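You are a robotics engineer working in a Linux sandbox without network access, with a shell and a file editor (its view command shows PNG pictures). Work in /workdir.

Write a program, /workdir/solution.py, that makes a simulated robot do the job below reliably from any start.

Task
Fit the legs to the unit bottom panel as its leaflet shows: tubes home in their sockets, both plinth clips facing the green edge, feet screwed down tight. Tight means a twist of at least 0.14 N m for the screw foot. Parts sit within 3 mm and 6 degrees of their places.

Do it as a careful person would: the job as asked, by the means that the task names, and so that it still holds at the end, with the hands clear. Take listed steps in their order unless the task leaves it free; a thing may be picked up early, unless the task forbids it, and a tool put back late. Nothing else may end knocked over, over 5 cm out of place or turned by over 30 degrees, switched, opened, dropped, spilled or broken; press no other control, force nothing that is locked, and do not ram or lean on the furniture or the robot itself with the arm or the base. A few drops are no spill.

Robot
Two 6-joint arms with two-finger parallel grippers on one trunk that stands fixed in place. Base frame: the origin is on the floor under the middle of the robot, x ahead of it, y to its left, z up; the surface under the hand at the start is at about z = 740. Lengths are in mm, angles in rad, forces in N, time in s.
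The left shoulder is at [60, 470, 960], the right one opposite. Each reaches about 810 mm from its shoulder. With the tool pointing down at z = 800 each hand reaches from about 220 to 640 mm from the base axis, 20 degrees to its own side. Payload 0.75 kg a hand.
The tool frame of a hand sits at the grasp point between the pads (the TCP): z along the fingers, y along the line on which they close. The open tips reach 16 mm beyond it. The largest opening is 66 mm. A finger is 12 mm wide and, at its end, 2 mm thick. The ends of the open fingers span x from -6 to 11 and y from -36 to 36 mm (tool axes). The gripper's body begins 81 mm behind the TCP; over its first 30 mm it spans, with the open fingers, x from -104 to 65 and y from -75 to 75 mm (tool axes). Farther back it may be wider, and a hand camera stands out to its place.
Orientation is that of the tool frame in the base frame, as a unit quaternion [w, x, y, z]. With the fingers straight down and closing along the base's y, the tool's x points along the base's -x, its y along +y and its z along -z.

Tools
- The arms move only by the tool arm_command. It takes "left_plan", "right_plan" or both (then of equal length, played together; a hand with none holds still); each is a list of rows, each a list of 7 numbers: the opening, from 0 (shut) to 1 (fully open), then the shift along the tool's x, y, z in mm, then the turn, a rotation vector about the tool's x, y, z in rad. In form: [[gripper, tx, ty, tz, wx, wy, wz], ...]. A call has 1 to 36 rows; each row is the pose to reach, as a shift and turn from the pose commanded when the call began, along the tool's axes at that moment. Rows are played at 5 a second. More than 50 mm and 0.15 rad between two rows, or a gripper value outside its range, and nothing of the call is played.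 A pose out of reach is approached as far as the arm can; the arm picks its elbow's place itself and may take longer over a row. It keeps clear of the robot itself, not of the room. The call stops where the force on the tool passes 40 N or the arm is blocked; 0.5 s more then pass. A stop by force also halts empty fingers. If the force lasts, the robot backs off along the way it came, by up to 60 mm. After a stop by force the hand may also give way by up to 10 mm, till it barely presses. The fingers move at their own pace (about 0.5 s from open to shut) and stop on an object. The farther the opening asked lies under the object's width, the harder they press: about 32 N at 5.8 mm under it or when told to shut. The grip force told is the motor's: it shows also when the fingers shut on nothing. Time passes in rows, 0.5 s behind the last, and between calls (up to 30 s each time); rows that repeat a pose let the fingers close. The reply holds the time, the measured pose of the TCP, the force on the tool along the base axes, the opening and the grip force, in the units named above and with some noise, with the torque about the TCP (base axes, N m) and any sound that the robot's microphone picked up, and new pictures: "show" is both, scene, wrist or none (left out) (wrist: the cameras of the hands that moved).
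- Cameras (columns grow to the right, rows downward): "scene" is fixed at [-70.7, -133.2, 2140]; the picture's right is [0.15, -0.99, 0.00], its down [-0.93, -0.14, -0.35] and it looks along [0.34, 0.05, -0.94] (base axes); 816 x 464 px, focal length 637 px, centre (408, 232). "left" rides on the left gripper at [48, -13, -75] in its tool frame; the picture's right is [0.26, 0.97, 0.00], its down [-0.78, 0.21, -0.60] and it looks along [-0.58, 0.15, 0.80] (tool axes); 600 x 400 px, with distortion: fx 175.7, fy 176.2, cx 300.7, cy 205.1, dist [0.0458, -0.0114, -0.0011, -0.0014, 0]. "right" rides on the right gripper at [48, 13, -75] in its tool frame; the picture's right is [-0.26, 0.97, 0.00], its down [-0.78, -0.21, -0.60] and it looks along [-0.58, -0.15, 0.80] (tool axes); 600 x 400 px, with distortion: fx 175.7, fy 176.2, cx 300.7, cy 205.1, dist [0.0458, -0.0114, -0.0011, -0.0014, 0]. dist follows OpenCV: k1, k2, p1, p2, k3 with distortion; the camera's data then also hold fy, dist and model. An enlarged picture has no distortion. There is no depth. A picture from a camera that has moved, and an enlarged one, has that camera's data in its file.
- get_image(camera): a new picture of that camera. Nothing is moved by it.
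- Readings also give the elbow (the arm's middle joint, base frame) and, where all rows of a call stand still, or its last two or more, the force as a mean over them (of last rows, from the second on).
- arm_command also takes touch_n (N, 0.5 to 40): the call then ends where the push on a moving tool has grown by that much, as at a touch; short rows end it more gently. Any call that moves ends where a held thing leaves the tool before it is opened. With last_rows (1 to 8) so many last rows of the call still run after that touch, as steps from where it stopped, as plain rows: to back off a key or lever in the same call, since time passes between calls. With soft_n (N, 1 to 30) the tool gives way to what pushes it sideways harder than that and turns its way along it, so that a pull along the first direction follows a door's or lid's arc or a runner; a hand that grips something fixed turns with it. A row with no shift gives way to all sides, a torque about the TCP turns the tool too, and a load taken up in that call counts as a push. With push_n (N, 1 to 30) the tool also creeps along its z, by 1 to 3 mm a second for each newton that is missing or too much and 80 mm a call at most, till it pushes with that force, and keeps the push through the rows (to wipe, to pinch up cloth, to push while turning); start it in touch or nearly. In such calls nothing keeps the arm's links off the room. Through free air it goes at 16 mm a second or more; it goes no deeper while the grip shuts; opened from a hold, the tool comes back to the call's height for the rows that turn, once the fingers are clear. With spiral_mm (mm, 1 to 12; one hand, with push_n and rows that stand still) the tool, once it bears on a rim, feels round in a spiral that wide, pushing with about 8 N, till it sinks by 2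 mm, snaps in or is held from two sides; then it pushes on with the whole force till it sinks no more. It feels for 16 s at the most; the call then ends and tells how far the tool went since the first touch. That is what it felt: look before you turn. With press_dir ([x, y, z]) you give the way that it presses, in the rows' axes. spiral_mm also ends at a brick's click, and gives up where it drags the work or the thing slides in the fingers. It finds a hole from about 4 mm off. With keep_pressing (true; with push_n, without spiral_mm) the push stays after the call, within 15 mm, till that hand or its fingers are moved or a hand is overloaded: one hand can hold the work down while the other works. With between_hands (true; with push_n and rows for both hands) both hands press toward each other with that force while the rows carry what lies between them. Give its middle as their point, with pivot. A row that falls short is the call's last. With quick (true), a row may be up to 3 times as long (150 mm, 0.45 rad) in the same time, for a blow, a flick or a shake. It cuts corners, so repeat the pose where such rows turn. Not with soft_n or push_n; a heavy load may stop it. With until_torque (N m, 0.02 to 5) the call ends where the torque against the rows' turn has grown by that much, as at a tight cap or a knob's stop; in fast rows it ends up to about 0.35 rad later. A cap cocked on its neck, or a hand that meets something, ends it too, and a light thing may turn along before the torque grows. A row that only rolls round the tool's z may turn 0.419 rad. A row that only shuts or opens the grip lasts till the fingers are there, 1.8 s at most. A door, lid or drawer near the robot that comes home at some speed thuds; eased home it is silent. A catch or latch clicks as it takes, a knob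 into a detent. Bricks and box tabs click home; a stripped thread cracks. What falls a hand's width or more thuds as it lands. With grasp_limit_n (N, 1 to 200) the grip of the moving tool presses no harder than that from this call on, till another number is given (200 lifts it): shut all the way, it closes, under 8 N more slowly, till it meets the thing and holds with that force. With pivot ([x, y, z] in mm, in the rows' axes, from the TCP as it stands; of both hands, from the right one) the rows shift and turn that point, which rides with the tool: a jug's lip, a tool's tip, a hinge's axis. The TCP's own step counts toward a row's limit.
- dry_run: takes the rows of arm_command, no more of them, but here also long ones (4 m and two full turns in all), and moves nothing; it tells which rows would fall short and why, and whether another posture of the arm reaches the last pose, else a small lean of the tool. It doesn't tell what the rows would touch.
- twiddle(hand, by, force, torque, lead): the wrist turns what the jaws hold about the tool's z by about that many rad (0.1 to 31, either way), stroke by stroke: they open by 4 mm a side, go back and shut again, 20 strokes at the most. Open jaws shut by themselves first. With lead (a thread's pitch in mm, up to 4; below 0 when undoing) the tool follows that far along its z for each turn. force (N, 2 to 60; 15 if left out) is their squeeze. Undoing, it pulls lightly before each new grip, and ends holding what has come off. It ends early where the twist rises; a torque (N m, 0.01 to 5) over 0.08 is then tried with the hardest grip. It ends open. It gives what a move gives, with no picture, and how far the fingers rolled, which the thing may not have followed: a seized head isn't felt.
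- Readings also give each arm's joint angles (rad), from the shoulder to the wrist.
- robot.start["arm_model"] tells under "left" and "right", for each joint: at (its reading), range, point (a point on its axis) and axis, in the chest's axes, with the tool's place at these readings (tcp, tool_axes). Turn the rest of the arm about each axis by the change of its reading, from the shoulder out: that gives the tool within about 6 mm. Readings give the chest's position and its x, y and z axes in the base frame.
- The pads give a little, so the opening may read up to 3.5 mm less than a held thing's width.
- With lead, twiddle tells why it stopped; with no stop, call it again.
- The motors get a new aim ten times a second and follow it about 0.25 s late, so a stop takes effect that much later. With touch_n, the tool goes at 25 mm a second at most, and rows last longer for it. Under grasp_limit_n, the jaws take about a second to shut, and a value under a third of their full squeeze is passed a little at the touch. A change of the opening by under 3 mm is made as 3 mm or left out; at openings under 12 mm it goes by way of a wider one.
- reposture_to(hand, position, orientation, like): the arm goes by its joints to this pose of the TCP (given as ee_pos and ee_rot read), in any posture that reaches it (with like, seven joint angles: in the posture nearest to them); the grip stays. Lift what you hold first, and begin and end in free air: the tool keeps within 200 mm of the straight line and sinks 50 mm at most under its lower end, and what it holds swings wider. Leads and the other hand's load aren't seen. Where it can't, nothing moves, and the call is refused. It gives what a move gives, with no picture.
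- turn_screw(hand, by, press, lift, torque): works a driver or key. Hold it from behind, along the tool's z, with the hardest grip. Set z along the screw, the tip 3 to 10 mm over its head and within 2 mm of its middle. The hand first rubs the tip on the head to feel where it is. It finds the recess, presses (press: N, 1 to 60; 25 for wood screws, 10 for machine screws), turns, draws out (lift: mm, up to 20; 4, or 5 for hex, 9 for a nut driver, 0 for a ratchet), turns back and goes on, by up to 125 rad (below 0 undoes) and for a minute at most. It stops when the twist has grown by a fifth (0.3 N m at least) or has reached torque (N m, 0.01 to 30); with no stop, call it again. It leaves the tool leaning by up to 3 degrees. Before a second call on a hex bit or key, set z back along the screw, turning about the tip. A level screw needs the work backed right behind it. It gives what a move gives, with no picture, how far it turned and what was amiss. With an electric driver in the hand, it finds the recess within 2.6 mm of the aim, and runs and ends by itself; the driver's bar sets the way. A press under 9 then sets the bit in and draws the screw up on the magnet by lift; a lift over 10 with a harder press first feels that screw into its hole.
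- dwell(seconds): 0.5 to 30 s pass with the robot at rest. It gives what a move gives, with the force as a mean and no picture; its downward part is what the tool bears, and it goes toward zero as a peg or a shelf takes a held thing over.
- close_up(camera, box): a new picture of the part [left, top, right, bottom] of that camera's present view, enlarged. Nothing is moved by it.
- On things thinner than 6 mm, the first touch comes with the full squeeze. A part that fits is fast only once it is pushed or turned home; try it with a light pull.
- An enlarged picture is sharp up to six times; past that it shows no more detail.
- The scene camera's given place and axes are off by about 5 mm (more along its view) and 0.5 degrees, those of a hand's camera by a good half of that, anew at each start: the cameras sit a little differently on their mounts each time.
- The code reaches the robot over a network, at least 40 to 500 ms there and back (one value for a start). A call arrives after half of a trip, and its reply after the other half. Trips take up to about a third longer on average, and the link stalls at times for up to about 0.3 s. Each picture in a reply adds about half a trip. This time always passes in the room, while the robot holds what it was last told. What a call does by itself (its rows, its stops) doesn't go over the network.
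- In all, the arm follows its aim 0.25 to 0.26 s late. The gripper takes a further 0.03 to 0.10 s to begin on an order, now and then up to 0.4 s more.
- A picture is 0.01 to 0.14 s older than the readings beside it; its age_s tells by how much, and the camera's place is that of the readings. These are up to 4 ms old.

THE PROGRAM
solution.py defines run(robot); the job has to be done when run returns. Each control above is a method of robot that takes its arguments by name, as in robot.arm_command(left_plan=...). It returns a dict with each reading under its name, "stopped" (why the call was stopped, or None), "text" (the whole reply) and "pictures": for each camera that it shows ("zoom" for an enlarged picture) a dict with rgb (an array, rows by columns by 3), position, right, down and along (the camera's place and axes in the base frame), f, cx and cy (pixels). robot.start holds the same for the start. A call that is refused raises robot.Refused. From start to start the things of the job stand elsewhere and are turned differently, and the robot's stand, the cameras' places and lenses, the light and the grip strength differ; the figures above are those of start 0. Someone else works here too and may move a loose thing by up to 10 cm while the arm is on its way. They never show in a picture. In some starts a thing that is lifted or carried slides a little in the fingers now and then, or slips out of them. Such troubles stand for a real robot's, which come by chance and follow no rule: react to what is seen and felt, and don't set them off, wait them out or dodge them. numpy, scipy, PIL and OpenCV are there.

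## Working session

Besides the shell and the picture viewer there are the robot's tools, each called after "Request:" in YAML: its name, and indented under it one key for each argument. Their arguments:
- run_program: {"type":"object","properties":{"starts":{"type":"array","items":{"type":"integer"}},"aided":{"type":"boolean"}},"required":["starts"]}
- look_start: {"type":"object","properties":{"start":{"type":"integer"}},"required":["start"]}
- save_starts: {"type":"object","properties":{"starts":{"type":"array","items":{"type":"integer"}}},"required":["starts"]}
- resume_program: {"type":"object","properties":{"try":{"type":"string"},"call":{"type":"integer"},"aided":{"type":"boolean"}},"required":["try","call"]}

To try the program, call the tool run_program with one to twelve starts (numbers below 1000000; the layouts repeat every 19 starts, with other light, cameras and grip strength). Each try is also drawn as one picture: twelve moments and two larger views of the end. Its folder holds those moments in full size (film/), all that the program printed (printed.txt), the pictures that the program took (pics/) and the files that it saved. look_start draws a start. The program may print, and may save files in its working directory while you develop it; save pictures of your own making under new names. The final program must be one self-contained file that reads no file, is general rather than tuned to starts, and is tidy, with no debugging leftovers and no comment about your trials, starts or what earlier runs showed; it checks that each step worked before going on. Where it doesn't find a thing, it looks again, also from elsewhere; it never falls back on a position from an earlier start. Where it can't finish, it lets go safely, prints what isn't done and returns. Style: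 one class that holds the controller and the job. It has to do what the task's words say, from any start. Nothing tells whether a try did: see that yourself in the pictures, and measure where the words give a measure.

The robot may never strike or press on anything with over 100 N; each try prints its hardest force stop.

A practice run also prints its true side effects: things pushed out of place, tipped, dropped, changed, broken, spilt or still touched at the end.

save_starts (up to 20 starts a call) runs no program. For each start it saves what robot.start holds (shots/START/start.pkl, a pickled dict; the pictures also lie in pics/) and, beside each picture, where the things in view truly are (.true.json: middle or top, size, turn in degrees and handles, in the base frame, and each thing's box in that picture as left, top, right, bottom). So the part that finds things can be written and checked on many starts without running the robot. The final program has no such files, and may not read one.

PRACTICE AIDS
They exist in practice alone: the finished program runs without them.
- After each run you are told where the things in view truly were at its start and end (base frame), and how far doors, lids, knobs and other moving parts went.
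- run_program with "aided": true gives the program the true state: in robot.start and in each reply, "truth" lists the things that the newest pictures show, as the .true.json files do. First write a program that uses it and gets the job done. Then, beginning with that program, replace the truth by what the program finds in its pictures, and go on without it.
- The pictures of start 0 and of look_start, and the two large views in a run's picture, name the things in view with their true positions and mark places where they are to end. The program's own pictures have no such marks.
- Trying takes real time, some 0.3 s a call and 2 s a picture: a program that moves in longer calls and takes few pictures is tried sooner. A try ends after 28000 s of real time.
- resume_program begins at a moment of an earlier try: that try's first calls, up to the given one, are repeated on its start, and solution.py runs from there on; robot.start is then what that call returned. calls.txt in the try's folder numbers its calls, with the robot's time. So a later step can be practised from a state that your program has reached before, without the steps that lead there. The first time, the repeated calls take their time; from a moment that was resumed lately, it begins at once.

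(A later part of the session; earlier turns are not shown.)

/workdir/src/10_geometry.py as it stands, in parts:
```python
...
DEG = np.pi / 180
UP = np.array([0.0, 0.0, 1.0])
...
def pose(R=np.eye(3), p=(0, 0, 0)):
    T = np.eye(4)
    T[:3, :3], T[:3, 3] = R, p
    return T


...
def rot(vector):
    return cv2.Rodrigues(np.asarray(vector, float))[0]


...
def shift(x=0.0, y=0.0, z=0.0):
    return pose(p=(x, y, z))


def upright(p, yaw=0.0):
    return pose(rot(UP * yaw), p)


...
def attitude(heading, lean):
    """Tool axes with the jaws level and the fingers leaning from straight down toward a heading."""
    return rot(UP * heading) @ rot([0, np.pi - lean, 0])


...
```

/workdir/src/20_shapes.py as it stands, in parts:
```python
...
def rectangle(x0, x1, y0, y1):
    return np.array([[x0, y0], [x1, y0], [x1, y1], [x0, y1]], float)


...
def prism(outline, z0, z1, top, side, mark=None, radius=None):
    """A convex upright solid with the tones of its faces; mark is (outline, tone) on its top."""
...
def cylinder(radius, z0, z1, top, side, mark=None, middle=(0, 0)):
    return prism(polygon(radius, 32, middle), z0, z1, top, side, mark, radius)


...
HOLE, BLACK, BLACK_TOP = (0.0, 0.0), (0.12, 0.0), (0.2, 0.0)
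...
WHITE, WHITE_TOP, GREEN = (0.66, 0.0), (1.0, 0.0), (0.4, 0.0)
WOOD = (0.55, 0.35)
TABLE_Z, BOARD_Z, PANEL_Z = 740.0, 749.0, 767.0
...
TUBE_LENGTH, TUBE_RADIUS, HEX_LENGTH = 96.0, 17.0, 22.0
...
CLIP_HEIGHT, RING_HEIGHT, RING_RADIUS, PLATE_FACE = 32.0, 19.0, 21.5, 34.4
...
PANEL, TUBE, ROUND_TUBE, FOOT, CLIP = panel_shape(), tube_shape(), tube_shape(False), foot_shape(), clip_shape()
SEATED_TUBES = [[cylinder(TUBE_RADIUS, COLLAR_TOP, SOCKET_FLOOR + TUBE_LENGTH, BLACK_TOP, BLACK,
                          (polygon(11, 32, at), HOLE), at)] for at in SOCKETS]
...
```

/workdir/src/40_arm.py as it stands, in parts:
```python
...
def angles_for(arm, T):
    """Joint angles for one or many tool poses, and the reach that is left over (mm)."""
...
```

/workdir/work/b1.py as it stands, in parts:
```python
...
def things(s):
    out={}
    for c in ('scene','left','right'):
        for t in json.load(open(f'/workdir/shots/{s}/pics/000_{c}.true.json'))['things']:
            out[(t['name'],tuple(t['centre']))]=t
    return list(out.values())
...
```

```bash
cd /workdir; cat work/devtail.py work/ex.py work/dev.py work/b1.py work/build.sh
```

```text
import pickle, time, traceback, os
np.set_printoptions(precision=1,suppress=True,linewidth=200)
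_LOG=open('log.txt','w')
def log(*a):
    print(*a,file=_LOG); _LOG.flush()
class Rec:
    def __init__(s, robot):
        s.r = robot; s.start = robot.start; s.Refused = robot.Refused; s.log = [('start', {}, robot.start, None)]; s.job=None; s.truth=robot.start.get('truth'); s.n=0
    def __getattr__(s, n):
        f = getattr(s.r, n)
        def g(**k):
            snap=s.job and dict(sent=[a.sent.copy() for a in s.job.arms],state=s.job.state.copy(),panel=s.job.panel,q=[a.q.copy() for a in s.job.arms],opening=[a.opening for a in s.job.arms])
            s.n+=1
            r = f(**k); s.log.append((n, k, r, snap))
            if r.get('truth'): s.truth=r['truth']
            if r.get('stopped'): log('   #%d STOPPED'%s.n,r['stopped'][:230])
            for key in r:
                if 'sound' in key or 'heard' in key: log('   #%d'%s.n,key,r[key])
            return r
        return g
    def save(s):
        pickle.dump(s.log, open('log.pkl', 'wb'))
    def mark(s,name,**extra):
        d={k:v for k,v in s.job.__dict__.items() if k!='robot' and not callable(v)}
        pickle.dump((s.n,d,extra),open('mark_%s.pkl'%name,'wb')); log('MARK',name,s.n)
    def restore(s,path):
        s.n,d,extra=pickle.load(open(path,'rb')); J=LegFitter.__new__(LegFitter); J.__dict__.update(d); J.robot=s; s.job=J; return J,extra
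def true_panel(things):
    t=[t for t in things if t['name']=='unit bottom panel'][0]
    return upright([*t['centre'][:2],PANEL_Z],(t['yaw']+90)*DEG)
def run(robot):
    rb=Rec(robot)
    try: experiment(rb)
    except Exception: log(traceback.format_exc()); print(traceback.format_exc()[-600:])
    finally: rb.save()
def mk(rb,J):
    def rep(tag,a,T=None,pt=(0,0,0)):
        qc=angles_for(a,a.sent)[0]
        m=None if T is None else np.r_[moved(J.tool(a),pt)-moved(T,pt),rotvec(J.tool(a)[:3,:3]@T[:3,:3].T)/DEG]
        log('#%d'%rb.n,tag,'t',J.reply['time_s'],'miss',m,'lag',((a.q-qc)*1000).round().astype(int),'way',a.way.round().astype(int),'F',a.force,'M',a.torque*10,'o',a.opening)
    return rep
def settle_log(J,rep,a,T,pt=(0,0,0),level=0.5):
    for k in range(6):
        if J.settle(a,T,level,point=pt,tries=0): break
        J.nudge(a,T,pt); rep('  nudge',a,T,pt)
def calibrate(J,a,rep):
    s=1 if a.name=='left' else -1; P=J.panel[:3,3]
    for k,(dx,dy,z,hd,t) in enumerate([(-100,200,200,-60,-10),(-40,120,150,-90,0),(-60,100,150,0,0),(0,20,150,-45,30)]):
        T=pose(attitude(s*hd*DEG,t*DEG),P+[dx,s*dy,z])
        J.take_posture(a,T) if k==0 else J.line(a,T)
        ok=J.sight_panel([J.picture(a)]); rep('cal %s'%ok,a,T)
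def park(J,a):
    J.line(a,pose(attitude(0,0),[300,470 if a.name=='left' else -470,1020]))
def locate(J,a,shape,T,prior):
    v=J.picture(a); f=fit([v],shape,T,prior,(),(10,5,2)); z=J.close_up(v,moved(f.T,[[x,y,z] for x in(-35,35) for y in (-35,35) for z in (0,shape[-1].z1+10)]))
    f=fit([v,z],shape,T,prior,(),(10,5,3),1.5,f.T); log('  locate',twist_of(inverse(T)@f.T)*[1,1,1,57,57,57],round(f.share,2),round(f.seen)); return f.T
def see(J,a,shape,G,prior,yaws=(0,),box=(-40,40)):
    v=J.picture(a); t=J.tool(a)@G; z=J.close_up(v,moved(t,[[x,y,z] for x in(-35,35) for y in (-35,35) for z in box]))
    C=inverse(v.T)@t
    ok=J.sight_panel([v,z],[(shape,t)]); t=v.T@C
    f=max([fit([v,z],shape,t@upright([0,0,0],y*DEG),prior,[(J.assembly(),J.panel)],(10,5,3),1.5) for y in yaws],key=lambda f:f.share)
    rel=inverse(J.panel)@f.T
    log('  see',ok,twist_of(inverse(t)@f.T)*[1,1,1,57,57,57],round(f.share,2),round(f.seen),'rel',rel[:3,3],rel[:2,2]/DEG,round(bearing(rel[:3,0])/DEG,1))
    return inverse(J.tool(a))@f.T
def tr(rb,name,near):
    t=min([t for t in rb.truth if t['name']==name],key=lambda t:gap(t['centre'],near)); log('   truth',name,t['centre'],t['yaw'],t['tilt'])
def extra(J):
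    log('   text',[l[:300] for l in J.reply['text'].split('\n') if not l.startswith(('left_','right_','chest','time_s','stops'))])
def see2(J,a,shape,G,prior,tube):
    v=J.picture(a); t=J.tool(a)@G; z=J.close_up(v,moved(t,[[x,y,z] for x in(-35,35) for y in (-35,35) for z in (-30,44)]))
    C=inverse(v.T)@t
    ok=J.sight_panel([v],[(shape,t)]); t=v.T@C; J.placed(z)
    f=fit([v,z],shape,t,prior,[(J.assembly(),J.panel)],(10,5,3),1.5)
    g=fit([v,z],ROUND_TUBE,tube,[2,2,.5,.003,.003,1e-4],[(PANEL,J.panel),(shape,f.T)],(10,5,3),1.5)
    rel=inverse(J.panel)@f.T
    log('  see',ok,twist_of(inverse(t)@f.T)*[1,1,1,57,57,57],round(f.share,2),round(f.seen),'rel',rel[:3,3],rel[:2,2]/DEG,round(bearing(rel[:3,0])/DEG,1),'tube top',moved(inverse(J.panel)@g.T,[0,0,96]),round(g.share,2),round(g.seen))
    return inverse(J.tool(a))@f.T,g.T
def swing(J,a,T,n=25):
    q0=a.q; q1=J.motor_angles(a,T); J.follow(a,[q0+(q1-q0)*s for s in np.linspace(0,1,n)[1:]])
import glob, pickle, json, time, sys, os
import numpy as np
np.set_printoptions(precision=2,suppress=True,linewidth=200)
for _f in sorted(glob.glob('/workdir/src/[0-8]*.py')):
    exec(compile(open(_f).read(),_f,'exec'))
def load_pic(path):
    p=json.load(open(path[:-4]+'.json')); p['rgb']=cv2.imread(path)[:,:,::-1].copy(); return p
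def draw(view,things,scale=1,others=(),im=None,col=(0,255,0),spacing=2.0):
    if im is None: im=cv2.resize((view.rgb[:,:,::-1]**0.7*255).astype(np.uint8),None,fx=scale,fy=scale,interpolation=cv2.INTER_CUBIC)
    for shape,T in things:
        e=visible_edges(view,shape,T,others,spacing)
        for u,v in project(view,moved(T,e.points)): cv2.circle(im,(int(((u+.5)*scale-.5)*16),int(((v+.5)*scale-.5)*16)),10,col,-1,cv2.LINE_AA,4)
    return im
def tile(ims,cols,out):
    h=max(i.shape[0] for i in ims); w=max(i.shape[1] for i in ims); rows=(len(ims)+cols-1)//cols
    M=np.zeros((rows*h,cols*w,3),np.uint8)
    for k,i in enumerate(ims):
        y,x=divmod(k,cols); M[y*h:y*h+i.shape[0],x*w:x*w+i.shape[1]]=i
    cv2.imwrite(out,M)
def read_pose(r,h):
    w,x,y,z=r[h+'_ee_rot']; return pose(Rotation.from_quat([x,y,z,w]).as_matrix(),r[h+'_ee_pos'])
def true_panel(things):
    t=[t for t in things if t['name']=='unit bottom panel'][0]
    return upright([*t['centre'][:2],PANEL_Z],(t['yaw']+90)*DEG)
def load_mark(path):
    n,d,extra=pickle.load(open(path,'rb')); J=LegFitter.__new__(LegFitter); J.__dict__.update(d); return J,extra
def load_log(run): return pickle.load(open(run+'/log.pkl','rb'))
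def load_survey(run,mark='mark_end.pkl'):
    J,_=load_mark(run+'/'+mark); lg=load_log(run); views=[]; truth={}
    for i,(n,k,r,snap) in enumerate(lg):
        for t in r.get('truth') or []:
            if not any(t['name']==o['name'] and gap(t['centre'],o['centre'])<5 for o in truth.values()): truth[len(truth)]=t
        if n=='get_image':
            c=k['camera']; a=None if c=='scene' else J.arms[c=='right']
            if a: a.opening=snap['opening'][c=='right']
            views.append(J.view_of(r['pictures'][c],a))
    truth=list(truth.values()); D=J.panel@inverse(true_panel(truth)); D=shift(*(J.panel[:3,3]-true_panel(truth)[:3,3]))
    return J,views,truth,D
def ortho(view,T,x0,x1,y0,y1,res=1.0):
    X,Y=np.meshgrid(np.arange(x1,x0,-res),np.arange(y1,y0,-res),indexing='ij')
    return (sample(view.rgb,project(view,moved(T,np.stack([X,Y,0*X],-1))))[:,:,::-1]**0.8*255).astype(np.uint8).copy()
def grid(im,x0,x1,y0,y1,res,st=20):
    for x in range(int(np.ceil(x0/st))*st,x1,st):
        r=int((x1-x)/res); cv2.line(im,(0,r),(im.shape[1],r),(255,255,0) if x%100 else (0,0,255),1) if x%100==0 else cv2.line(im,(0,r),(12,r),(255,255,0),1); cv2.putText(im,str(x),(12,r+3),0,0.35,(255,255,0))
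    for y in range(int(np.ceil(y0/st))*st,y1,st):
        c=int((y1-y)/res); cv2.line(im,(c,0),(c,im.shape[0] if y%100==0 else 12),(0,0,255),1); cv2.putText(im,str(y),(c-10,22),0,0.33,(255,255,0))
    return im
exec(open('/workdir/work/dev.py').read())
def things(s):
    out={}
    for c in ('scene','left','right'):
        for t in json.load(open(f'/workdir/shots/{s}/pics/000_{c}.true.json'))['things']:
            out[(t['name'],tuple(t['centre']))]=t
    return list(out.values())
if __name__=='__main__':
  for s in range(19):
    th=things(s); P=true_panel(th); S=moved(P,np.c_[SOCKETS,np.zeros(4)])
    print(s,P[:2,3],'L',[int(gap(p,(60,470))) for p in S],'R',[int(gap(p,(60,-470))) for p in S])
    for n in ('leg tube','plinth clip','screw foot'):
        print('     ',n,[(*map(int,t['centre']),t.get('tilt')) for t in th if t['name']==n])
  st=pickle.load(open('shots/0/start.pkl','rb')); print(make_arm(st,'left').limits/DEG, make_arm(st,'right').limits/DEG)
  print([t for t in things(13) if 'clip' in t['name']]); print([t for t in things(7) if 'tube' in t['name']])
#!/bin/bash
cd /workdir; cat src/[0-8]*.py work/devtail.py "$@" > solution.py; python3 -m py_compile solution.py
```

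```bash
cd /workdir; cat work/e5.py work/e6.py work/e7.py work/e8.py work/e9.py work/e10.py; nproc; free -g
```

```text
def experiment(rb):
    J,ex=rb.restore('/workdir/runs/008_start14/mark_over.pkl'); L,R=J.arms; rep=mk(rb,J)
    G=see(J,L,TUBE,ex['G'],[3,3,3,.05,.05,.2],(0,20,40))
    yaw=bearing((inverse(J.panel)@J.tool(L)@G)[:3,0]); yaw-=wrap(yaw,60*DEG)
    def goal(z): return J.panel@upright([*SOCKETS[0],z],yaw)@inverse(G)
    J.line(L,goal(36),50); rep('hover',L,goal(36),G[:3,3])
    G=see(J,L,TUBE,G,[1,1,1,.02,.02,.03])
    settle_log(J,rep,L,goal(35),G[:3,3],0.4)
    rb.mark('hover',G=G,yaw=yaw)
    for z in (30,26,22,17,12,8,4,0,-5,-10):
        if not J.line(L,goal(z),30,free=False): break
        rep('z %d'%z,L,goal(z),G[:3,3])
    G=see(J,L,TUBE,G,[1,1,3,.02,.02,.03])
    S=L.sent
    for d in (5,10):
        if not J.play(L,[shift(z=-d)@S]*2): break
        rep('press %d'%d,L,goal(8),G[:3,3])
    G=see(J,L,TUBE,G,[1,1,3,.02,.02,.03])
    rb.mark('in',G=G,yaw=yaw)
def experiment(rb):
    J,ex=rb.restore('/workdir/runs/009_start14/mark_hover.pkl'); L,R=J.arms; rep=mk(rb,J); G=ex['G']; yaw=ex['yaw']; S0=moved(J.panel,[*SOCKETS[0],0])
    def goal(z): return J.panel@upright([*SOCKETS[0],z],yaw)@inverse(G)
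    J.line(L,goal(6),30,free=False); rep('in',L,goal(8),G[:3,3])
    J.note(rb.arm_command(left_plan=[[0,0,0,0,0,0,0]]*10,push_n=25,press_dir=(-G[:3,2]).tolist())); rep('push',L,goal(8),G[:3,3]); extra(J)
    J.picture(L); tr(rb,'leg tube',S0)
    J.note(rb.arm_command(left_plan=[[0,0,0,0,0,0,0]]*2)); rep('after',L,goal(8),G[:3,3])
    for k in range(4):
        J.note(rb.arm_command(left_plan=[[0,*(G[:3,2]*10),0,0,0]]*2)); rep('pull',L,goal(8),G[:3,3])
        J.picture(L); tr(rb,'leg tube',S0)
        if (J.tool(L)@G)[2,3]>767+16: break
    L.way=np.array([0,-1,-1,0,1,0.]); L.sent=chain(L,L.q-J.trailing(L,L.q))[0]
    J.line(L,goal(6),30,free=False); rep('in',L,goal(8),G[:3,3])
    J.play(L,[L.sent],grip=0.8); J.line(L,goal(100),100); J.fitted=[0]; J.sight_panel([J.picture(L)]); tr(rb,'leg tube',S0)
    clip=upright([284.3+6,311+3,749],-38*DEG)
    T=pose(attitude(-58*DEG,0),clip[:3,3]+[0,0,200]); J.take_posture(L,T)
    T=shift(z=-140)@T; J.line(L,T,grip=1.0)
    clip=locate(J,L,CLIP,clip,[5,5,1.5,.01,.01,.05])
    T=clip@pose(attitude(-20*DEG,0),[0,0,19]); J.line(L,T,60); rep('down',L,T); J.settle(L,T,1.0,1.0); rep('down',L,T)
    G=inverse(J.tool(L))@clip; J.picture(L)
    J.play(L,[L.sent],grip=0.0); rep('shut',L,T)
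    J.line(L,shift(z=170)@T,100)
    def goal(z): return J.panel@upright([*SOCKETS[0],z])@inverse(G)
    q0=L.q; q1=J.motor_angles(L,goal(140)); J.follow(L,[q0+(q1-q0)*s for s in np.linspace(0,1,30)[1:]])
    J.line(L,goal(116),100); rep('over',L,goal(116))
    G=see(J,L,CLIP,G,[3,3,3,.05,.05,.1]); tr(rb,'plinth clip',S0)
    rb.mark('clip',G=G)
def experiment(rb):
    J,ex=rb.restore('/workdir/runs/010_start14/mark_clip.pkl'); L,R=J.arms; rep=mk(rb,J); G=ex['G']; S0=moved(J.panel,[*SOCKETS[0],0])
    tube=J.panel@shift(*SOCKETS[0],8)
    G,tube=see2(J,L,CLIP,G,[1,1,1,.02,.02,.03],tube)
    def goal(z): return upright([*moved(tube,[0,0,96])[:2],767+z],bearing(J.panel[:3,0]))@inverse(G)
    J.line(L,goal(109),50); J.settle(L,goal(108),0.6,point=G[:3,3],tries=3); rep('hover',L,goal(108),G[:3,3])
    G,tube=see2(J,L,CLIP,G,[1,1,1,.02,.02,.03],tube)
    for z in (102,96,85,60,35,30,26):
        if not J.line(L,goal(z),40,free=False): break
        rep('z %d'%z,L,goal(z),G[:3,3])
    J.picture(L); tr(rb,'plinth clip',S0); tr(rb,'leg tube',S0)
    J.play(L,[L.sent],grip=0.85); J.line(L,goal(150),100); J.picture(L); tr(rb,'plinth clip',S0); tr(rb,'leg tube',S0)
    swing(J,L,pose(attitude(0,0),[300,470,1020]))
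    foot=upright([488+6,-141+3,749]); hd=40*DEG
    T=pose(attitude(hd,0),foot[:3,3]+[0,0,190]); swing(J,R,T); J.line(R,shift(z=-100)@T); J.sight_panel([J.picture(R)])
    foot=locate(J,R,FOOT,foot,[5,5,1.5,.01,.01,1e-4])
    T=pose(attitude(hd,0),foot[:3,3]+[0,0,42]); J.line(R,T,60); J.settle(R,T,1.0,1.0); rep('down',R,T)
    G=inverse(J.tool(R))@foot; J.picture(R)
    J.play(R,[R.sent],grip=0.0); rep('shut',R,T)
    J.line(R,shift(z=150)@T,100)
    T=pose(attitude(66*DEG,0),S0+[0,0,104+42+30]); J.line(R,T); J.line(R,shift(z=-18)@T); rep('over',R)
    G,tube=see2(J,R,FOOT,G,[3,3,3,.05,.05,1e-4],tube); tr(rb,'screw foot',S0)
    rb.mark('foot',G=G,tube=tube)
def experiment(rb):
    J,ex=rb.restore('/workdir/runs/011_start14/mark_foot.pkl'); L,R=J.arms; rep=mk(rb,J); G=ex['G']; S0=moved(J.panel,[*SOCKETS[0],0])
    yaw=bearing((J.tool(R)@G)[:3,0])
    def goal(z): return upright([*S0[:2],767+z],yaw)@inverse(G)
    J.line(R,goal(109),50); J.settle(R,goal(108),0.6,point=G[:3,3],tries=3); rep('hover',R,goal(108),G[:3,3])
    for z in (102,98,94,90,86,82,78):
        if not J.line(R,goal(z),40,free=False): break
        rep('z %d'%z,R,goal(z),G[:3,3])
        if (J.tool(R)@G)[2,3]>767+z+4: break
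    J.picture(R); tr(rb,'screw foot',S0); tr(rb,'leg tube',S0)
    rb.mark('in',G=G)
    for k in range(8):
        J.note(rb.twiddle(hand='right',by=3.0,lead=3,torque=0.2)); rep('twiddle',R,goal(74),G[:3,3]); extra(J)
        J.picture(R); tr(rb,'screw foot',S0); tr(rb,'leg tube',S0)
        rb.mark('tw%d'%k,G=G)
def experiment(rb):
    J,ex=rb.restore('/workdir/runs/012_start14/mark_in.pkl'); L,R=J.arms; rep=mk(rb,J); G=ex['G']; S0=moved(J.panel,[*SOCKETS[0],0])
    def roll(angle,grip,per=0.41,**o):
        n=int(abs(angle)/per)+1; q0=R.q[5]
        J.note(rb.arm_command(right_plan=[[grip,0,0,0,0,0,0]]+[[grip,0,0,0,0,0,angle*(k+1)/n] for k in range(n)],**o))
        R.sent=chain(R,R.q)[0] if J.reply['stopped'] else R.sent@pose(rot(UP*angle)); R.grip=grip
        return not J.reply['stopped']
    z=90
    J.play(R,[R.sent],grip=1.0)
    J.line(R,pose(attitude(66*DEG,0),S0+[0,0,z+40]),50); roll(-2.5,1.0)
    for k in range(9):
        ok=roll(2.5,0.0,0.3,until_torque=0.25); rep('turn',R,None)
        ok=ok and roll(2.5,0.0,0.3,until_torque=0.25); rep('turn',R,None); log('  q6',R.q[5])
        J.picture(R); tr(rb,'screw foot',S0); tr(rb,'leg tube',S0)
        rb.mark('s%d'%k,G=G)
        if not ok: break
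        roll(-2.5,1.0); z-=2.4
        J.line(R,pose(attitude(66*DEG,0),S0+[0,0,z+40]),50); roll(-2.5,1.0)
    for k in range(14):
        ok=roll(0.05,0.0); log('  q6 %.3f lag %.3f'%(R.q[5],R.q[5]-angles_for(R,R.sent)[0][5]),R.torque*100); extra(J) if 'crack' in J.reply['text'] else 0
        if k%2: J.picture(R); tr(rb,'screw foot',S0); tr(rb,'leg tube',S0); tr(rb,'unit bottom panel',S0)
def experiment(rb):
    J=LegFitter(rb); rb.job=J; L,R=J.arms
    for a,s in ((L,1),(R,-1)): J.take_posture(a,pose(attitude(0,0),[280,s*500,1020]))
    J.picture()
    J.panel=true_panel(rb.start['truth']); P=J.panel[:3,3].copy()
    for a,s in ((R,-1),(L,1)):
        for k,(dx,dy,z,hd,t) in enumerate([(-70,230,200,0,0),(70,300,220,0,5),(0,300,240,-90,0),(20,100,170,-45,15)]):
            T=pose(attitude(s*hd*DEG,t*DEG),P+[dx,s*dy,z])
            while angles_for(a,T)[1]<20: T=shift(*(unit(a.shoulder-T[:3,3])*[5,5,0]))@T
            swing(J,a,T,12); ok=J.sight_panel([J.picture(a)]); log(a.name,k,ok,J.tool(a)[:3,3]-T[:3,3],J.panel[:3,3]-P)
        if a is R: swing(J,a,pose(attitude(0,0),[280,s*500,1020]),12)
    rb.mark('end')
2
               total        used        free      shared  buff/cache   available
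Mem:               3           0           3           0           0           3
Swap:              0           0           0
```

View /workdir/start0/pics/000_scene.png

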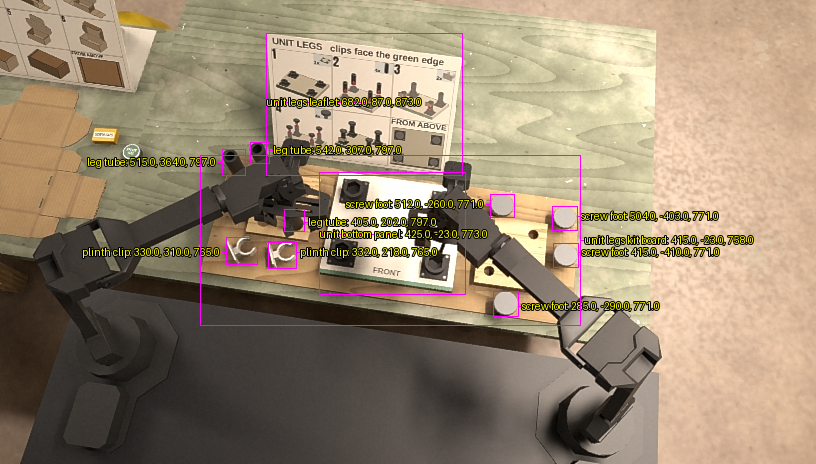

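```bash
cd /workdir; python3 work/b1.py; python3 - <<'E'
exec(open('/workdir/work/b1.py').read().split("if __name__")[0])
for t in things(0): print({k:v for k,v in t.items() if k!='box'})
E
```

```text
0 [425. -23.] L [484, 664, 586, 742] R [623, 448, 705, 557]
      leg tube [(542, 307, 797, 0), (405, 202, 797, 0), (409, 335, 797, 0), (515, 364, 797, 0)]
      plinth clip [(330, 310, 765, 0), (332, 218, 765, 0)]
      screw foot [(285, -290, 771, 0), (415, -410, 771, 0), (512, -260, 771, 0), (504, -403, 771, 0)]
1 [404. 145.] L [347, 507, 473, 600] R [768, 576, 833, 660]
      leg tube [(305, 421, 797, 0), (521, 530, 797, 0), (250, 385, 797, 0), (608, 464, 757, 90)]
      plinth clip [(348, 544, 765, 0), (425, 515, 765, 0)]
      screw foot [(293, -246, 771, 0), (441, -249, 771, 0), (261, -77, 771, 0), (525, -118, 771, 0)]
2 [423. 142.] L [364, 520, 491, 615] R [772, 583, 840, 669]
      leg tube [(357, 519, 797, 0), (402, 366, 797, 0), (540, 460, 797, 0), (487, 367, 797, 0)]
      plinth clip [(519, 537, 765, 0), (324, 451, 765, 0)]
      screw foot [(389, -269, 771, 0), (309, -129, 772, 5), (507, -175, 771, 0), (310, -257, 771, 0)]
3 [430.  -5.] L [473, 648, 580, 730] R [643, 465, 723, 570]
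      leg tube [(293, 369, 797, 0), (413, 220, 797, 0), (356, 291, 797, 0)]
      plinth clip [(371, 391, 765, 0), (287, 197, 765, 0)]
      screw foot [(320, -401, 771, 0), (533, -232, 771, 0), (392, -362, 772, 6), (528, -362, 771, 0)]
4 [380.  24.] L [677, 528, 597, 420] R [547, 717, 460, 652]
      leg tube [(437, 220, 797, 0), (511, 246, 797, 0), (522, 362, 797, 0), (249, 375, 797, 0)]
      plinth clip [(428, 429, 765, 0), (295, 305, 765, 0)]
      screw foot [(316, -173, 773, 0), (301, -315, 771, 0), (500, -254, 771, 0), (390, -306, 772, 5)]
5 [354.  45.] L [387, 573, 488, 645] R [657, 464, 721, 551]
      leg tube [(228, 424, 797, 0), (586, 299, 757, 90), (291, 419, 797, 0), (420, 270, 797, 0)]
      plinth clip [(260, 313, 765, 0), (399, 417, 765, 0)]
      screw foot [(482, -214, 771, 0), (250, -315, 772, 5), (285, -179, 773, 0), (399, -362, 771, 0)]
6 [498.  26.] L [496, 658, 614, 751] R [702, 533, 790, 645]
      leg tube [(562, 250, 797, 0), (616, 332, 797, 0), (440, 407, 797, 0), (343, 404, 797, 0)]
      plinth clip [(354, 336, 765, 0), (384, 246, 765, 0)]
      screw foot [(594, -269, 771, 0), (443, -378, 771, 0), (593, -183, 771, 0), (355, -345, 771, 0)]
7 [492.  32.] L [488, 647, 608, 742] R [706, 533, 791, 641]
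      leg tube [(544, 429, 797, 0), (714, 309, 757, 90), (714, 363, 757, 90), (563, 255, 797, 0)]
      plinth clip [(375, 437, 765, 0), (356, 272, 765, 0)]
      screw foot [(610, -252, 771, 0), (384, -324, 772, 5), (517, -194, 773, 0), (536, -335, 771, 1)]
8 [440.   6.] L [470, 647, 577, 728] R [654, 480, 737, 589]
      leg tube [(326, 392, 797, 0), (561, 375, 797, 0), (653, 325, 757, 90), (466, 376, 797, 0)]
      plinth clip [(306, 304, 765, 0), (340, 215, 765, 0)]
      screw foot [(549, -225, 771, 0), (436, -372, 771, 0), (534, -341, 771, 0), (299, -330, 771, 0)]
9 [490.  17.] L [496, 663, 611, 752] R [688, 521, 777, 635]
      leg tube [(363, 339, 797, 0), (587, 382, 797, 0), (451, 404, 797, 0), (699, 275, 757, 90)]
      plinth clip [(375, 425, 765, 0), (342, 225, 765, 0)]
      screw foot [(378, -269, 771, 3), (610, -352, 771, 0), (489, -368, 771, 0), (572, -262, 772, 5)]
10 [496. -43.] L [545, 713, 656, 801] R [645, 483, 737, 601]
      leg tube [(389, 252, 797, 0), (349, 166, 797, 0), (520, 334, 797, 0), (450, 357, 797, 0)]
      plinth clip [(382, 368, 765, 0), (600, 317, 765, 0)]
      screw foot [(352, -403, 771, 0), (350, -270, 771, 0), (453, -437, 771, 0), (606, -358, 771, 0)]
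11 [499. -36.] L [541, 709, 654, 798] R [652, 490, 745, 608]
      leg tube [(535, 326, 797, 0), (641, 289, 797, 0), (358, 365, 797, 0), (427, 372, 797, 0)]
      plinth clip [(365, 292, 765, 0), (376, 175, 765, 0)]
      screw foot [(369, -277, 771, 0), (355, -362, 771, 0), (572, -247, 772, 5), (589, -410, 771, 0)]
12 [404. -55.] L [498, 685, 593, 756] R [585, 410, 667, 521]
      leg tube [(531, 291, 797, 0), (286, 151, 797, 0), (616, 233, 757, 90), (301, 236, 797, 0)]
      plinth clip [(263, 340, 765, 0), (451, 350, 765, 0)]
      screw foot [(335, -280, 773, 0), (349, -411, 772, 3), (435, -280, 773, 0), (534, -345, 771, 0)]
13 [397. 113.] L [363, 529, 485, 618] R [738, 545, 801, 628]
      leg tube [(271, 507, 797, 0), (254, 344, 797, 0), (388, 494, 797, 0), (452, 480, 797, 0)]
      plinth clip [(582, 402, 765, 90), (312, 427, 765, 0)]
      screw foot [(371, -278, 771, 0), (259, -260, 771, 0), (503, -139, 771, 0), (274, -144, 771, 2)]
14 [371.  75.] L [515, 627, 381, 522] R [512, 629, 651, 747]
      leg tube [(358, 243, 797, 0), (508, 377, 797, 0), (375, 438, 797, 0), (294, 398, 797, 0)]
      plinth clip [(278, 316, 765, 0), (277, 472, 765, 0)]
      screw foot [(502, -245, 771, 0), (419, -324, 771, 0), (281, -263, 772, 5), (488, -141, 771, 0)]
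15 [483.  99.] L [437, 591, 562, 689] R [756, 580, 837, 682]
      leg tube [(555, 470, 797, 0), (599, 285, 797, 0), (475, 469, 797, 0), (546, 325, 797, 0)]
      plinth clip [(363, 495, 765, 0), (347, 354, 765, 0)]
      screw foot [(347, -232, 771, 0), (472, -291, 771, 0), (568, -97, 771, 0), (559, -216, 773, 2)]
16 [492.  84.] L [454, 604, 581, 705] R [751, 573, 831, 674]
      leg tube [(409, 369, 797, 0), (475, 309, 797, 0), (362, 459, 797, 0), (435, 435, 797, 0)]
      plinth clip [(549, 477, 765, 0), (380, 306, 765, 0)]
      screw foot [(420, -140, 773, 0), (346, -159, 771, 0), (595, -232, 771, 0), (349, -301, 771, 0)]
17 [495.  48.] L [479, 640, 598, 733] R [717, 548, 804, 658]
      leg tube [(620, 375, 797, 0), (336, 234, 797, 0), (547, 406, 797, 0), (411, 238, 797, 0)]
      plinth clip [(365, 314, 765, 0), (358, 443, 765, 0)]
      screw foot [(376, -201, 771, 0), (568, -316, 771, 0), (584, -235, 771, 0), (397, -346, 771, 0)]
18 [486.  97.] L [442, 590, 570, 692] R [760, 580, 838, 679]
      leg tube [(609, 281, 797, 0), (373, 456, 797, 0), (562, 455, 797, 0), (453, 460, 797, 0)]
      plinth clip [(625, 439, 765, 0), (352, 379, 765, 0)]
      screw foot [(411, -126, 773, 0), (336, -225, 771, 0), (511, -128, 773, 0), (588, -168, 771, 0)]
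[[-175.  175.]
 [-104.   70.]
 [   2.  178.]
 [-175.  175.]
 [-105.  126.]
 [-175.  175.]] [[-175.  175.]
 [-104.   70.]
 [   2.  178.]
 [-175.  175.]
 [-105.  126.]
 [-175.  175.]]
[{'name': 'plinth clip', 'centre': [582.0, 402.0, 765.0], 'size': [52.0, 50.0, 32.0], 'yaw': 94.0, 'tilt': 90, 'foot_top_z': [740.0, 790.0]}, {'name': 'plinth clip', 'centre': [312.0, 427.0, 765.0], 'size': [52.0, 50.0, 32.0], 'yaw': 149.0, 'tilt': 0, 'foot_top_z': [749.0, 781.0], 'box': [611, 38, 619, 53]}]
[{'name': 'leg tube', 'centre': [544.0, 429.0, 797.0], 'size': [34.0, 34.0, 96.0], 'yaw': 92.0, 'tilt': 0, 'foot_top_z': [749.0, 845.0]}, {'name': 'leg tube', 'centre': [714.0, 309.0, 757.0], 'size': [34.0, 34.0, 96.0], 'yaw': 91.0, 'tilt': 90, 'foot_top_z': [738.0, 776.0], 'box': [473, 226, 497, 239]}, {'name': 'leg tube', 'centre': [714.0, 363.0, 757.0], 'size': [34.0, 34.0, 96.0], 'yaw': 79.0, 'tilt': 90, 'foot_top_z': [739.0, 775.0], 'box': [494, 226, 516, 236]}, {'name': 'leg tube', 'centre': [563.0, 255.0, 797.0], 'size': [34.0, 34.0, 96.0], 'yaw': -91.0, 'tilt': 0, 'foot_top_z': [749.0, 845.0]}]
{'name': 'unit bottom panel', 'centre': [425.0, -23.0, 773.0], 'size': [300.0, 251.0, 48.0], 'yaw': -90.0, 'tilt': 0, 'foot_top_z': [749.0, 797.0]}
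{'name': 'leg tube', 'centre': [542.0, 307.0, 797.0], 'size': [34.0, 34.0, 96.0], 'yaw': 64.0, 'tilt': 0, 'foot_top_z': [749.0, 845.0]}
{'name': 'leg tube', 'centre': [405.0, 202.0, 797.0], 'size': [34.0, 34.0, 96.0], 'yaw': -90.0, 'tilt': 0, 'foot_top_z': [749.0, 845.0]}
{'name': 'leg tube', 'centre': [409.0, 335.0, 797.0], 'size': [34.0, 34.0, 96.0], 'yaw': -166.0, 'tilt': 0, 'foot_top_z': [749.0, 845.0]}
{'name': 'leg tube', 'centre': [515.0, 364.0, 797.0], 'size': [34.0, 34.0, 96.0], 'yaw': 95.0, 'tilt': 0, 'foot_top_z': [749.0, 845.0]}
{'name': 'plinth clip', 'centre': [330.0, 310.0, 765.0], 'size': [52.0, 50.0, 32.0], 'yaw': -143.0, 'tilt': 0, 'foot_top_z': [749.0, 781.0]}
{'name': 'plinth clip', 'centre': [332.0, 218.0, 765.0], 'size': [52.0, 50.0, 32.0], 'yaw': -155.0, 'tilt': 0, 'foot_top_z': [749.0, 781.0]}
{'name': 'screw foot', 'centre': [285.0, -290.0, 771.0], 'size': [52.0, 52.0, 44.0], 'yaw': 4.0, 'tilt': 0, 'foot_top_z': [749.0, 793.0]}
{'name': 'screw foot', 'centre': [415.0, -410.0, 771.0], 'size': [52.0, 52.0, 44.0], 'yaw': -111.0, 'tilt': 0, 'foot_top_z': [749.0, 793.0]}
{'name': 'screw foot', 'centre': [512.0, -260.0, 771.0], 'size': [52.0, 52.0, 44.0], 'yaw': 7.0, 'tilt': 0, 'foot_top_z': [749.0, 793.0]}
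{'name': 'screw foot', 'centre': [504.0, -403.0, 771.0], 'size': [52.0, 52.0, 44.0], 'yaw': 79.0, 'tilt': 0, 'foot_top_z': [749.0, 793.0]}
{'name': 'unit legs kit board', 'centre': [415.0, -23.0, 758.0], 'size': [840.0, 300.0, 37.0], 'yaw': -90.0, 'tilt': 0, 'foot_top_z': [740.0, 777.0]}
{'name': 'unit legs leaflet', 'centre': [682.0, 87.0, 873.0], 'size': [420.0, 193.0, 265.0], 'yaw': -90.0, 'tilt': 0, 'foot_top_z': [740.0, 1005.0]}
```

```bash
cd /workdir
cat > src/45_plan.py <<'E'


# ---------------------------------------------------------------- room for the hand, and ways to hold a part

def bulk(shape, T=np.eye(4)):
    """The solids of a shape at a pose, as boxes and cylinders to keep clear of."""
    blocks = []
    for s in shape:
        low, high = np.r_[s.outline.min(0), s.z0], np.r_[s.outline.max(0), s.z1]
        blocks.append(Record(T=T @ shift(*(low + high) / 2), half=(high - low) / 2, radius=s.radius or 0.0))
    return blocks


def distances(block, points):
    d = np.abs((points - block.T[:3, 3]) @ block.T[:3, :3]) - block.half
    level = np.hypot(np.maximum(d[..., 0] + block.radius, 0), np.maximum(d[..., 1] + block.radius, 0))
    return np.hypot(np.maximum(level - block.radius, 0), np.maximum(d[..., 2], 0))


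def spread(a, b, spacing):
    return np.linspace(a, b, int(np.ceil(np.max(np.abs(np.subtract(b, a))) / spacing)) + 1)


def loft(sections, spacing):
    """Points on the skin of a body that is given by its sections (z, x0, x1, y0, y1)."""
    levels = [sections[0]] + [s for a, b in zip(sections, sections[1:]) for s in spread(a, b, spacing)[1:]]
    return [[x, y, z] for k, (z, x0, x1, y0, y1) in enumerate(levels)
            for x in spread(x0, x1, spacing) for y in spread(y0, y1, spacing)
            if k == 0 or x in (x0, x1) or y in (y0, y1)]


def hand_skin(opening, spacing=24.0):
    """Points on the fingers, body, camera and wrist (tool frame), and the room that each one needs."""
    finger = np.array(loft([(16, -6, 6, 0, 3), (0, -10, 10, 0, 8), (-34, -19, 19, 0, 20), (-54, -30, 30, 0, 27)],
                           spacing)) + [0, opening / 2, 0]
    body = [(-81, -111, -30, 30, 75), (-62, -100, 35, 65, 36), (-95, -140, -104, -50, 35), (-135, -230, -40, 40, 40)]
    points = np.vstack([finger, finger * [1, -1, 1]] + [loft([(z, x0, x1, -y, y) for z in (z0, z1)], spacing)
                                                        for z0, z1, x0, x1, y in body])
    return Record(points=points, needs=np.clip(1.5 + 0.08 * (16 - points[:, 2]), 0, 9))


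def room_left(skin, poses, blocks):
    """For each pose and block, by how much the skin keeps clearer of it than it needs to (40 mm at most)."""
    points = skin.points @ poses[:, :3, :3].transpose(0, 2, 1) + poses[:, None, :3, 3]
    middle = (points.min(1) + points.max(1)) / 2
    size = np.linalg.norm(points.max(1) - middle, axis=1)
    room = np.full((len(poses), len(blocks)), 40.0)
    for k, block in enumerate(blocks):
        near = np.flatnonzero(distances(block, middle) < size + 30)
        if len(near):
            room[near, k] = np.minimum((distances(block, points[near]) - skin.needs).min(1), 40)
    return room


def strain(arm, poses):
    """A cost for how awkward each tool pose is for the arm; infinite where it is out of the question."""
    q, reach = angles_for(arm, poses)
    spare = np.minimum(q - arm.limits[:, 0], arm.limits[:, 1] - q).min(-1)
    lean = np.arccos(np.clip(-poses[..., 2, 2], -1, 1))
    possible = (reach > 15) & (spare > 6 * DEG) & (q[..., 4] > 16 * DEG) & (np.abs(q[..., 3]) < 125 * DEG)
    cost = (4 * np.exp(-np.maximum(reach - 15, 0) / 20) + 4 * np.exp((16 * DEG - q[..., 4]) / (10 * DEG))
            + 3 * np.exp(-np.maximum(spare, 0) / (10 * DEG)) + 2 * (lean / (45 * DEG)) ** 2
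            + 0.15 * (q[..., 3] ** 2 + q[..., 5] ** 2))
    return np.where(possible & (lean < 62 * DEG), cost, np.inf)


def pose_costs(arm, poses, skin, blocks, rise):
    """The costs of tool poses that are come to from so far straight above."""
    every = poses.reshape(-1, 4, 4)
    cost = np.full(len(every), np.inf)
    down = np.flatnonzero(every[:, 2, 2] < -0.45)
    cost[down] = np.maximum(strain(arm, every[down]), strain(arm, shift(z=rise) @ every[down]))
    left = np.flatnonzero(np.isfinite(cost))
    if len(left):
        room = room_left(skin, every[left], blocks)
        cost[left] += np.where(room.min(1) > 0, 4 * np.exp(-room / 5).sum(1), np.inf)
    return cost.reshape(poses.shape[:-2])


def make_kind(name, count, shape, hull, width, opening, holds, rests, spins):
    """A kind of part. A hold is (height, heading, lean, depth of the pads); holds that would bring the
    hand against the part are left out. Rests are the poses in which it lies on a level surface."""
    grasps = [shift(z=z) @ pose(attitude(heading * DEG, lean * DEG)) @ shift(z=-depth)
              for z, heading, lean, depth in holds]
    free = np.ones(len(grasps), bool)
    for jaws in (width + 5, opening):
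        skin = hand_skin(jaws, 6.0)
        skin.needs = np.where(skin.points[:, 2] > -55, 1.5, 8.0)
        free &= room_left(skin, np.array(grasps), bulk(hull)).min(1) > 0
    corners = np.array([[*xy, z] for s in hull for xy in s.outline[::len(s.outline) // 8 or 1]
                        for z in spread(s.z0, s.z1, 30)])
    return Record(name=name, count=count, shape=shape, hull=hull, corners=corners, width=width, opening=opening,
                  skin=hand_skin(opening), grasps=np.array(grasps)[free],
                  middle=(corners.min(0) + corners.max(0)) / 2,
                  spins=np.array([upright([0, 0, 0], k * 2 * np.pi / spins) for k in range(spins)]),
                  rests=[resting(rot(np.multiply(turn, DEG)), corners) for turn in rests])


def resting(R, corners):
    """The pose with these axes in which a part stands on z = 0 with its middle over the origin."""
    turned = corners @ R.T
    middle = R @ (corners.min(0) + corners.max(0)) / 2
    return pose(R, [-middle[0], -middle[1], -turned[:, 2].min()])


LEANS = [0, *(k * a for a in (10, 20, 30, 40, 50, 60, 75, 90, 105, 120, 130, 140) for k in (1, -1))]
TUBES = make_kind("tube", 4, TUBE, [cylinder(TUBE_RADIUS, 0, TUBE_LENGTH, BLACK, BLACK)], 34.0, 56.0,
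                  [(z, 0, lean, 6) for lean in LEANS for z in ((74, 48) if abs(lean) < 70 else (48, 24))],
                  [(0, 0, 0), (0, 90, 0), (0, 180, 0)], 24)
CLIPS = make_kind("clip", 2, CLIP, CLIP[:2] + [cylinder(RING_RADIUS, 0, RING_HEIGHT, WHITE, WHITE)], 43.0, 62.0,
                  [(12, side + heading, lean, 8) for side in (0, 180) for heading in (0, -12, 12, -24, 24)
                   for lean in LEANS],
                  [(0, 0, 0), (0, -90, 0), (0, 166, 0)], 1)
FEET = make_kind("foot", 4, FOOT, FOOT, 52.0, 66.0,
                 [(z, 0, lean, 8) for lean in LEANS for z in ((38, 41) if abs(lean) < 70 else (37,))],
                 [(0, 0, 0), (0, 180, 0), (0, 90, 0), (0, 61, 0)], 24)
E
python3 - <<'E'
import re
p='/workdir/src/20_shapes.py'; s=open(p).read()
s=s.replace('''SEATED_TUBES =''','''BOARD = [prism(rectangle(-150, 150, -420, 420), -9, 0, WOOD, WOOD),
         prism(rectangle(-48, 105, 192, 336), 0, 20, WOOD, WOOD),
         prism(rectangle(-87, 73, -345, -195), 0, 28, WOOD, WOOD)]
LEAFLET = [prism(rectangle(-3, 3, -210, 210), 0, 302, WHITE, WHITE)]
SURROUNDINGS = [prism(rectangle(-500, 1500, -1500, 1500), 0, TABLE_Z, WOOD, WOOD),
                prism(rectangle(-500, 180, -600, 600), 0, 810, BLACK, BLACK),
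                *(cylinder(115, 0, 1020, BLACK, BLACK, middle=(60, y)) for y in (-470, 470))]
SEATED_TUBES =''')
open(p,'w').write(s)
E
python3 - <<'E'
exec(open('/workdir/work/dev.py').read())
for k in (TUBES,CLIPS,FEET): print(k.name,len(k.grasps),len(k.skin.points),len(k.corners),[r[:3,3] for r in k.rests])
for g in CLIPS.grasps:
    z=g[:3,2]; y=g[:3,1]
    if abs(y[0])<.5 and y[1]>0: print((round(np.degrees(np.arctan2(-y[0],y[1]))),round(np.degrees(np.arctan2(z@np.cross(y,UP),-z[2])))),end=' ')
E
```

```text
tube 50 293 40 [array([-0., -0., -0.]), array([-48.,  -0.,  17.]), array([-0., -0., 96.])]
clip 148 293 36 [array([ 6.45, -0.  , -0.  ]), array([16. , -0. , 34.4]), array([-10.13,  -0.  ,  23.64])]
foot 38 293 32 [array([-0., -0., -0.]), array([-0., -0., 44.]), array([-22.,  -0.,  26.]), array([-19.24,  -0.  ,   8.31])]
(0, 0) (0, 10) (0, -10) (0, 20) (0, -20) (0, 30) (0, -30) (0, -40) (0, -50) (0, -60) (0, -75) (0, -90) (0, -105) (0, -120) (0, -130) (0, -140) (-12, 0) (-12, 10) (-12, -10) (-12, 20) (-12, -20) (-12, -30) (-12, -40) (-12, -50) (-12, -60) (-12, -75) (-12, -90) (-12, -105) (-12, -120) (-12, -130) (-12, -140) (12, 0) (12, 10) (12, -10) (12, 20) (12, -20) (12, -30) (12, -40) (12, -50) (12, -60) (12, -75) (12, -90) (12, -105) (12, -120) (12, -130) (12, -140) (-24, 0) (-24, 10) (-24, -10) (-24, -20) (-24, -30) (-24, -40) (-24, -50) (-24, -60) (-24, -75) (-24, -90) (-24, -105) (-24, -120) (-24, -130) (-24, -140) (24, 0) (24, 10) (24, -10) (24, -20) (24, -30) (24, -40) (24, -50) (24, -60) (24, -75) (24, -90) (24, -105) (24, -120) (24, -130) (24, -140) 
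```

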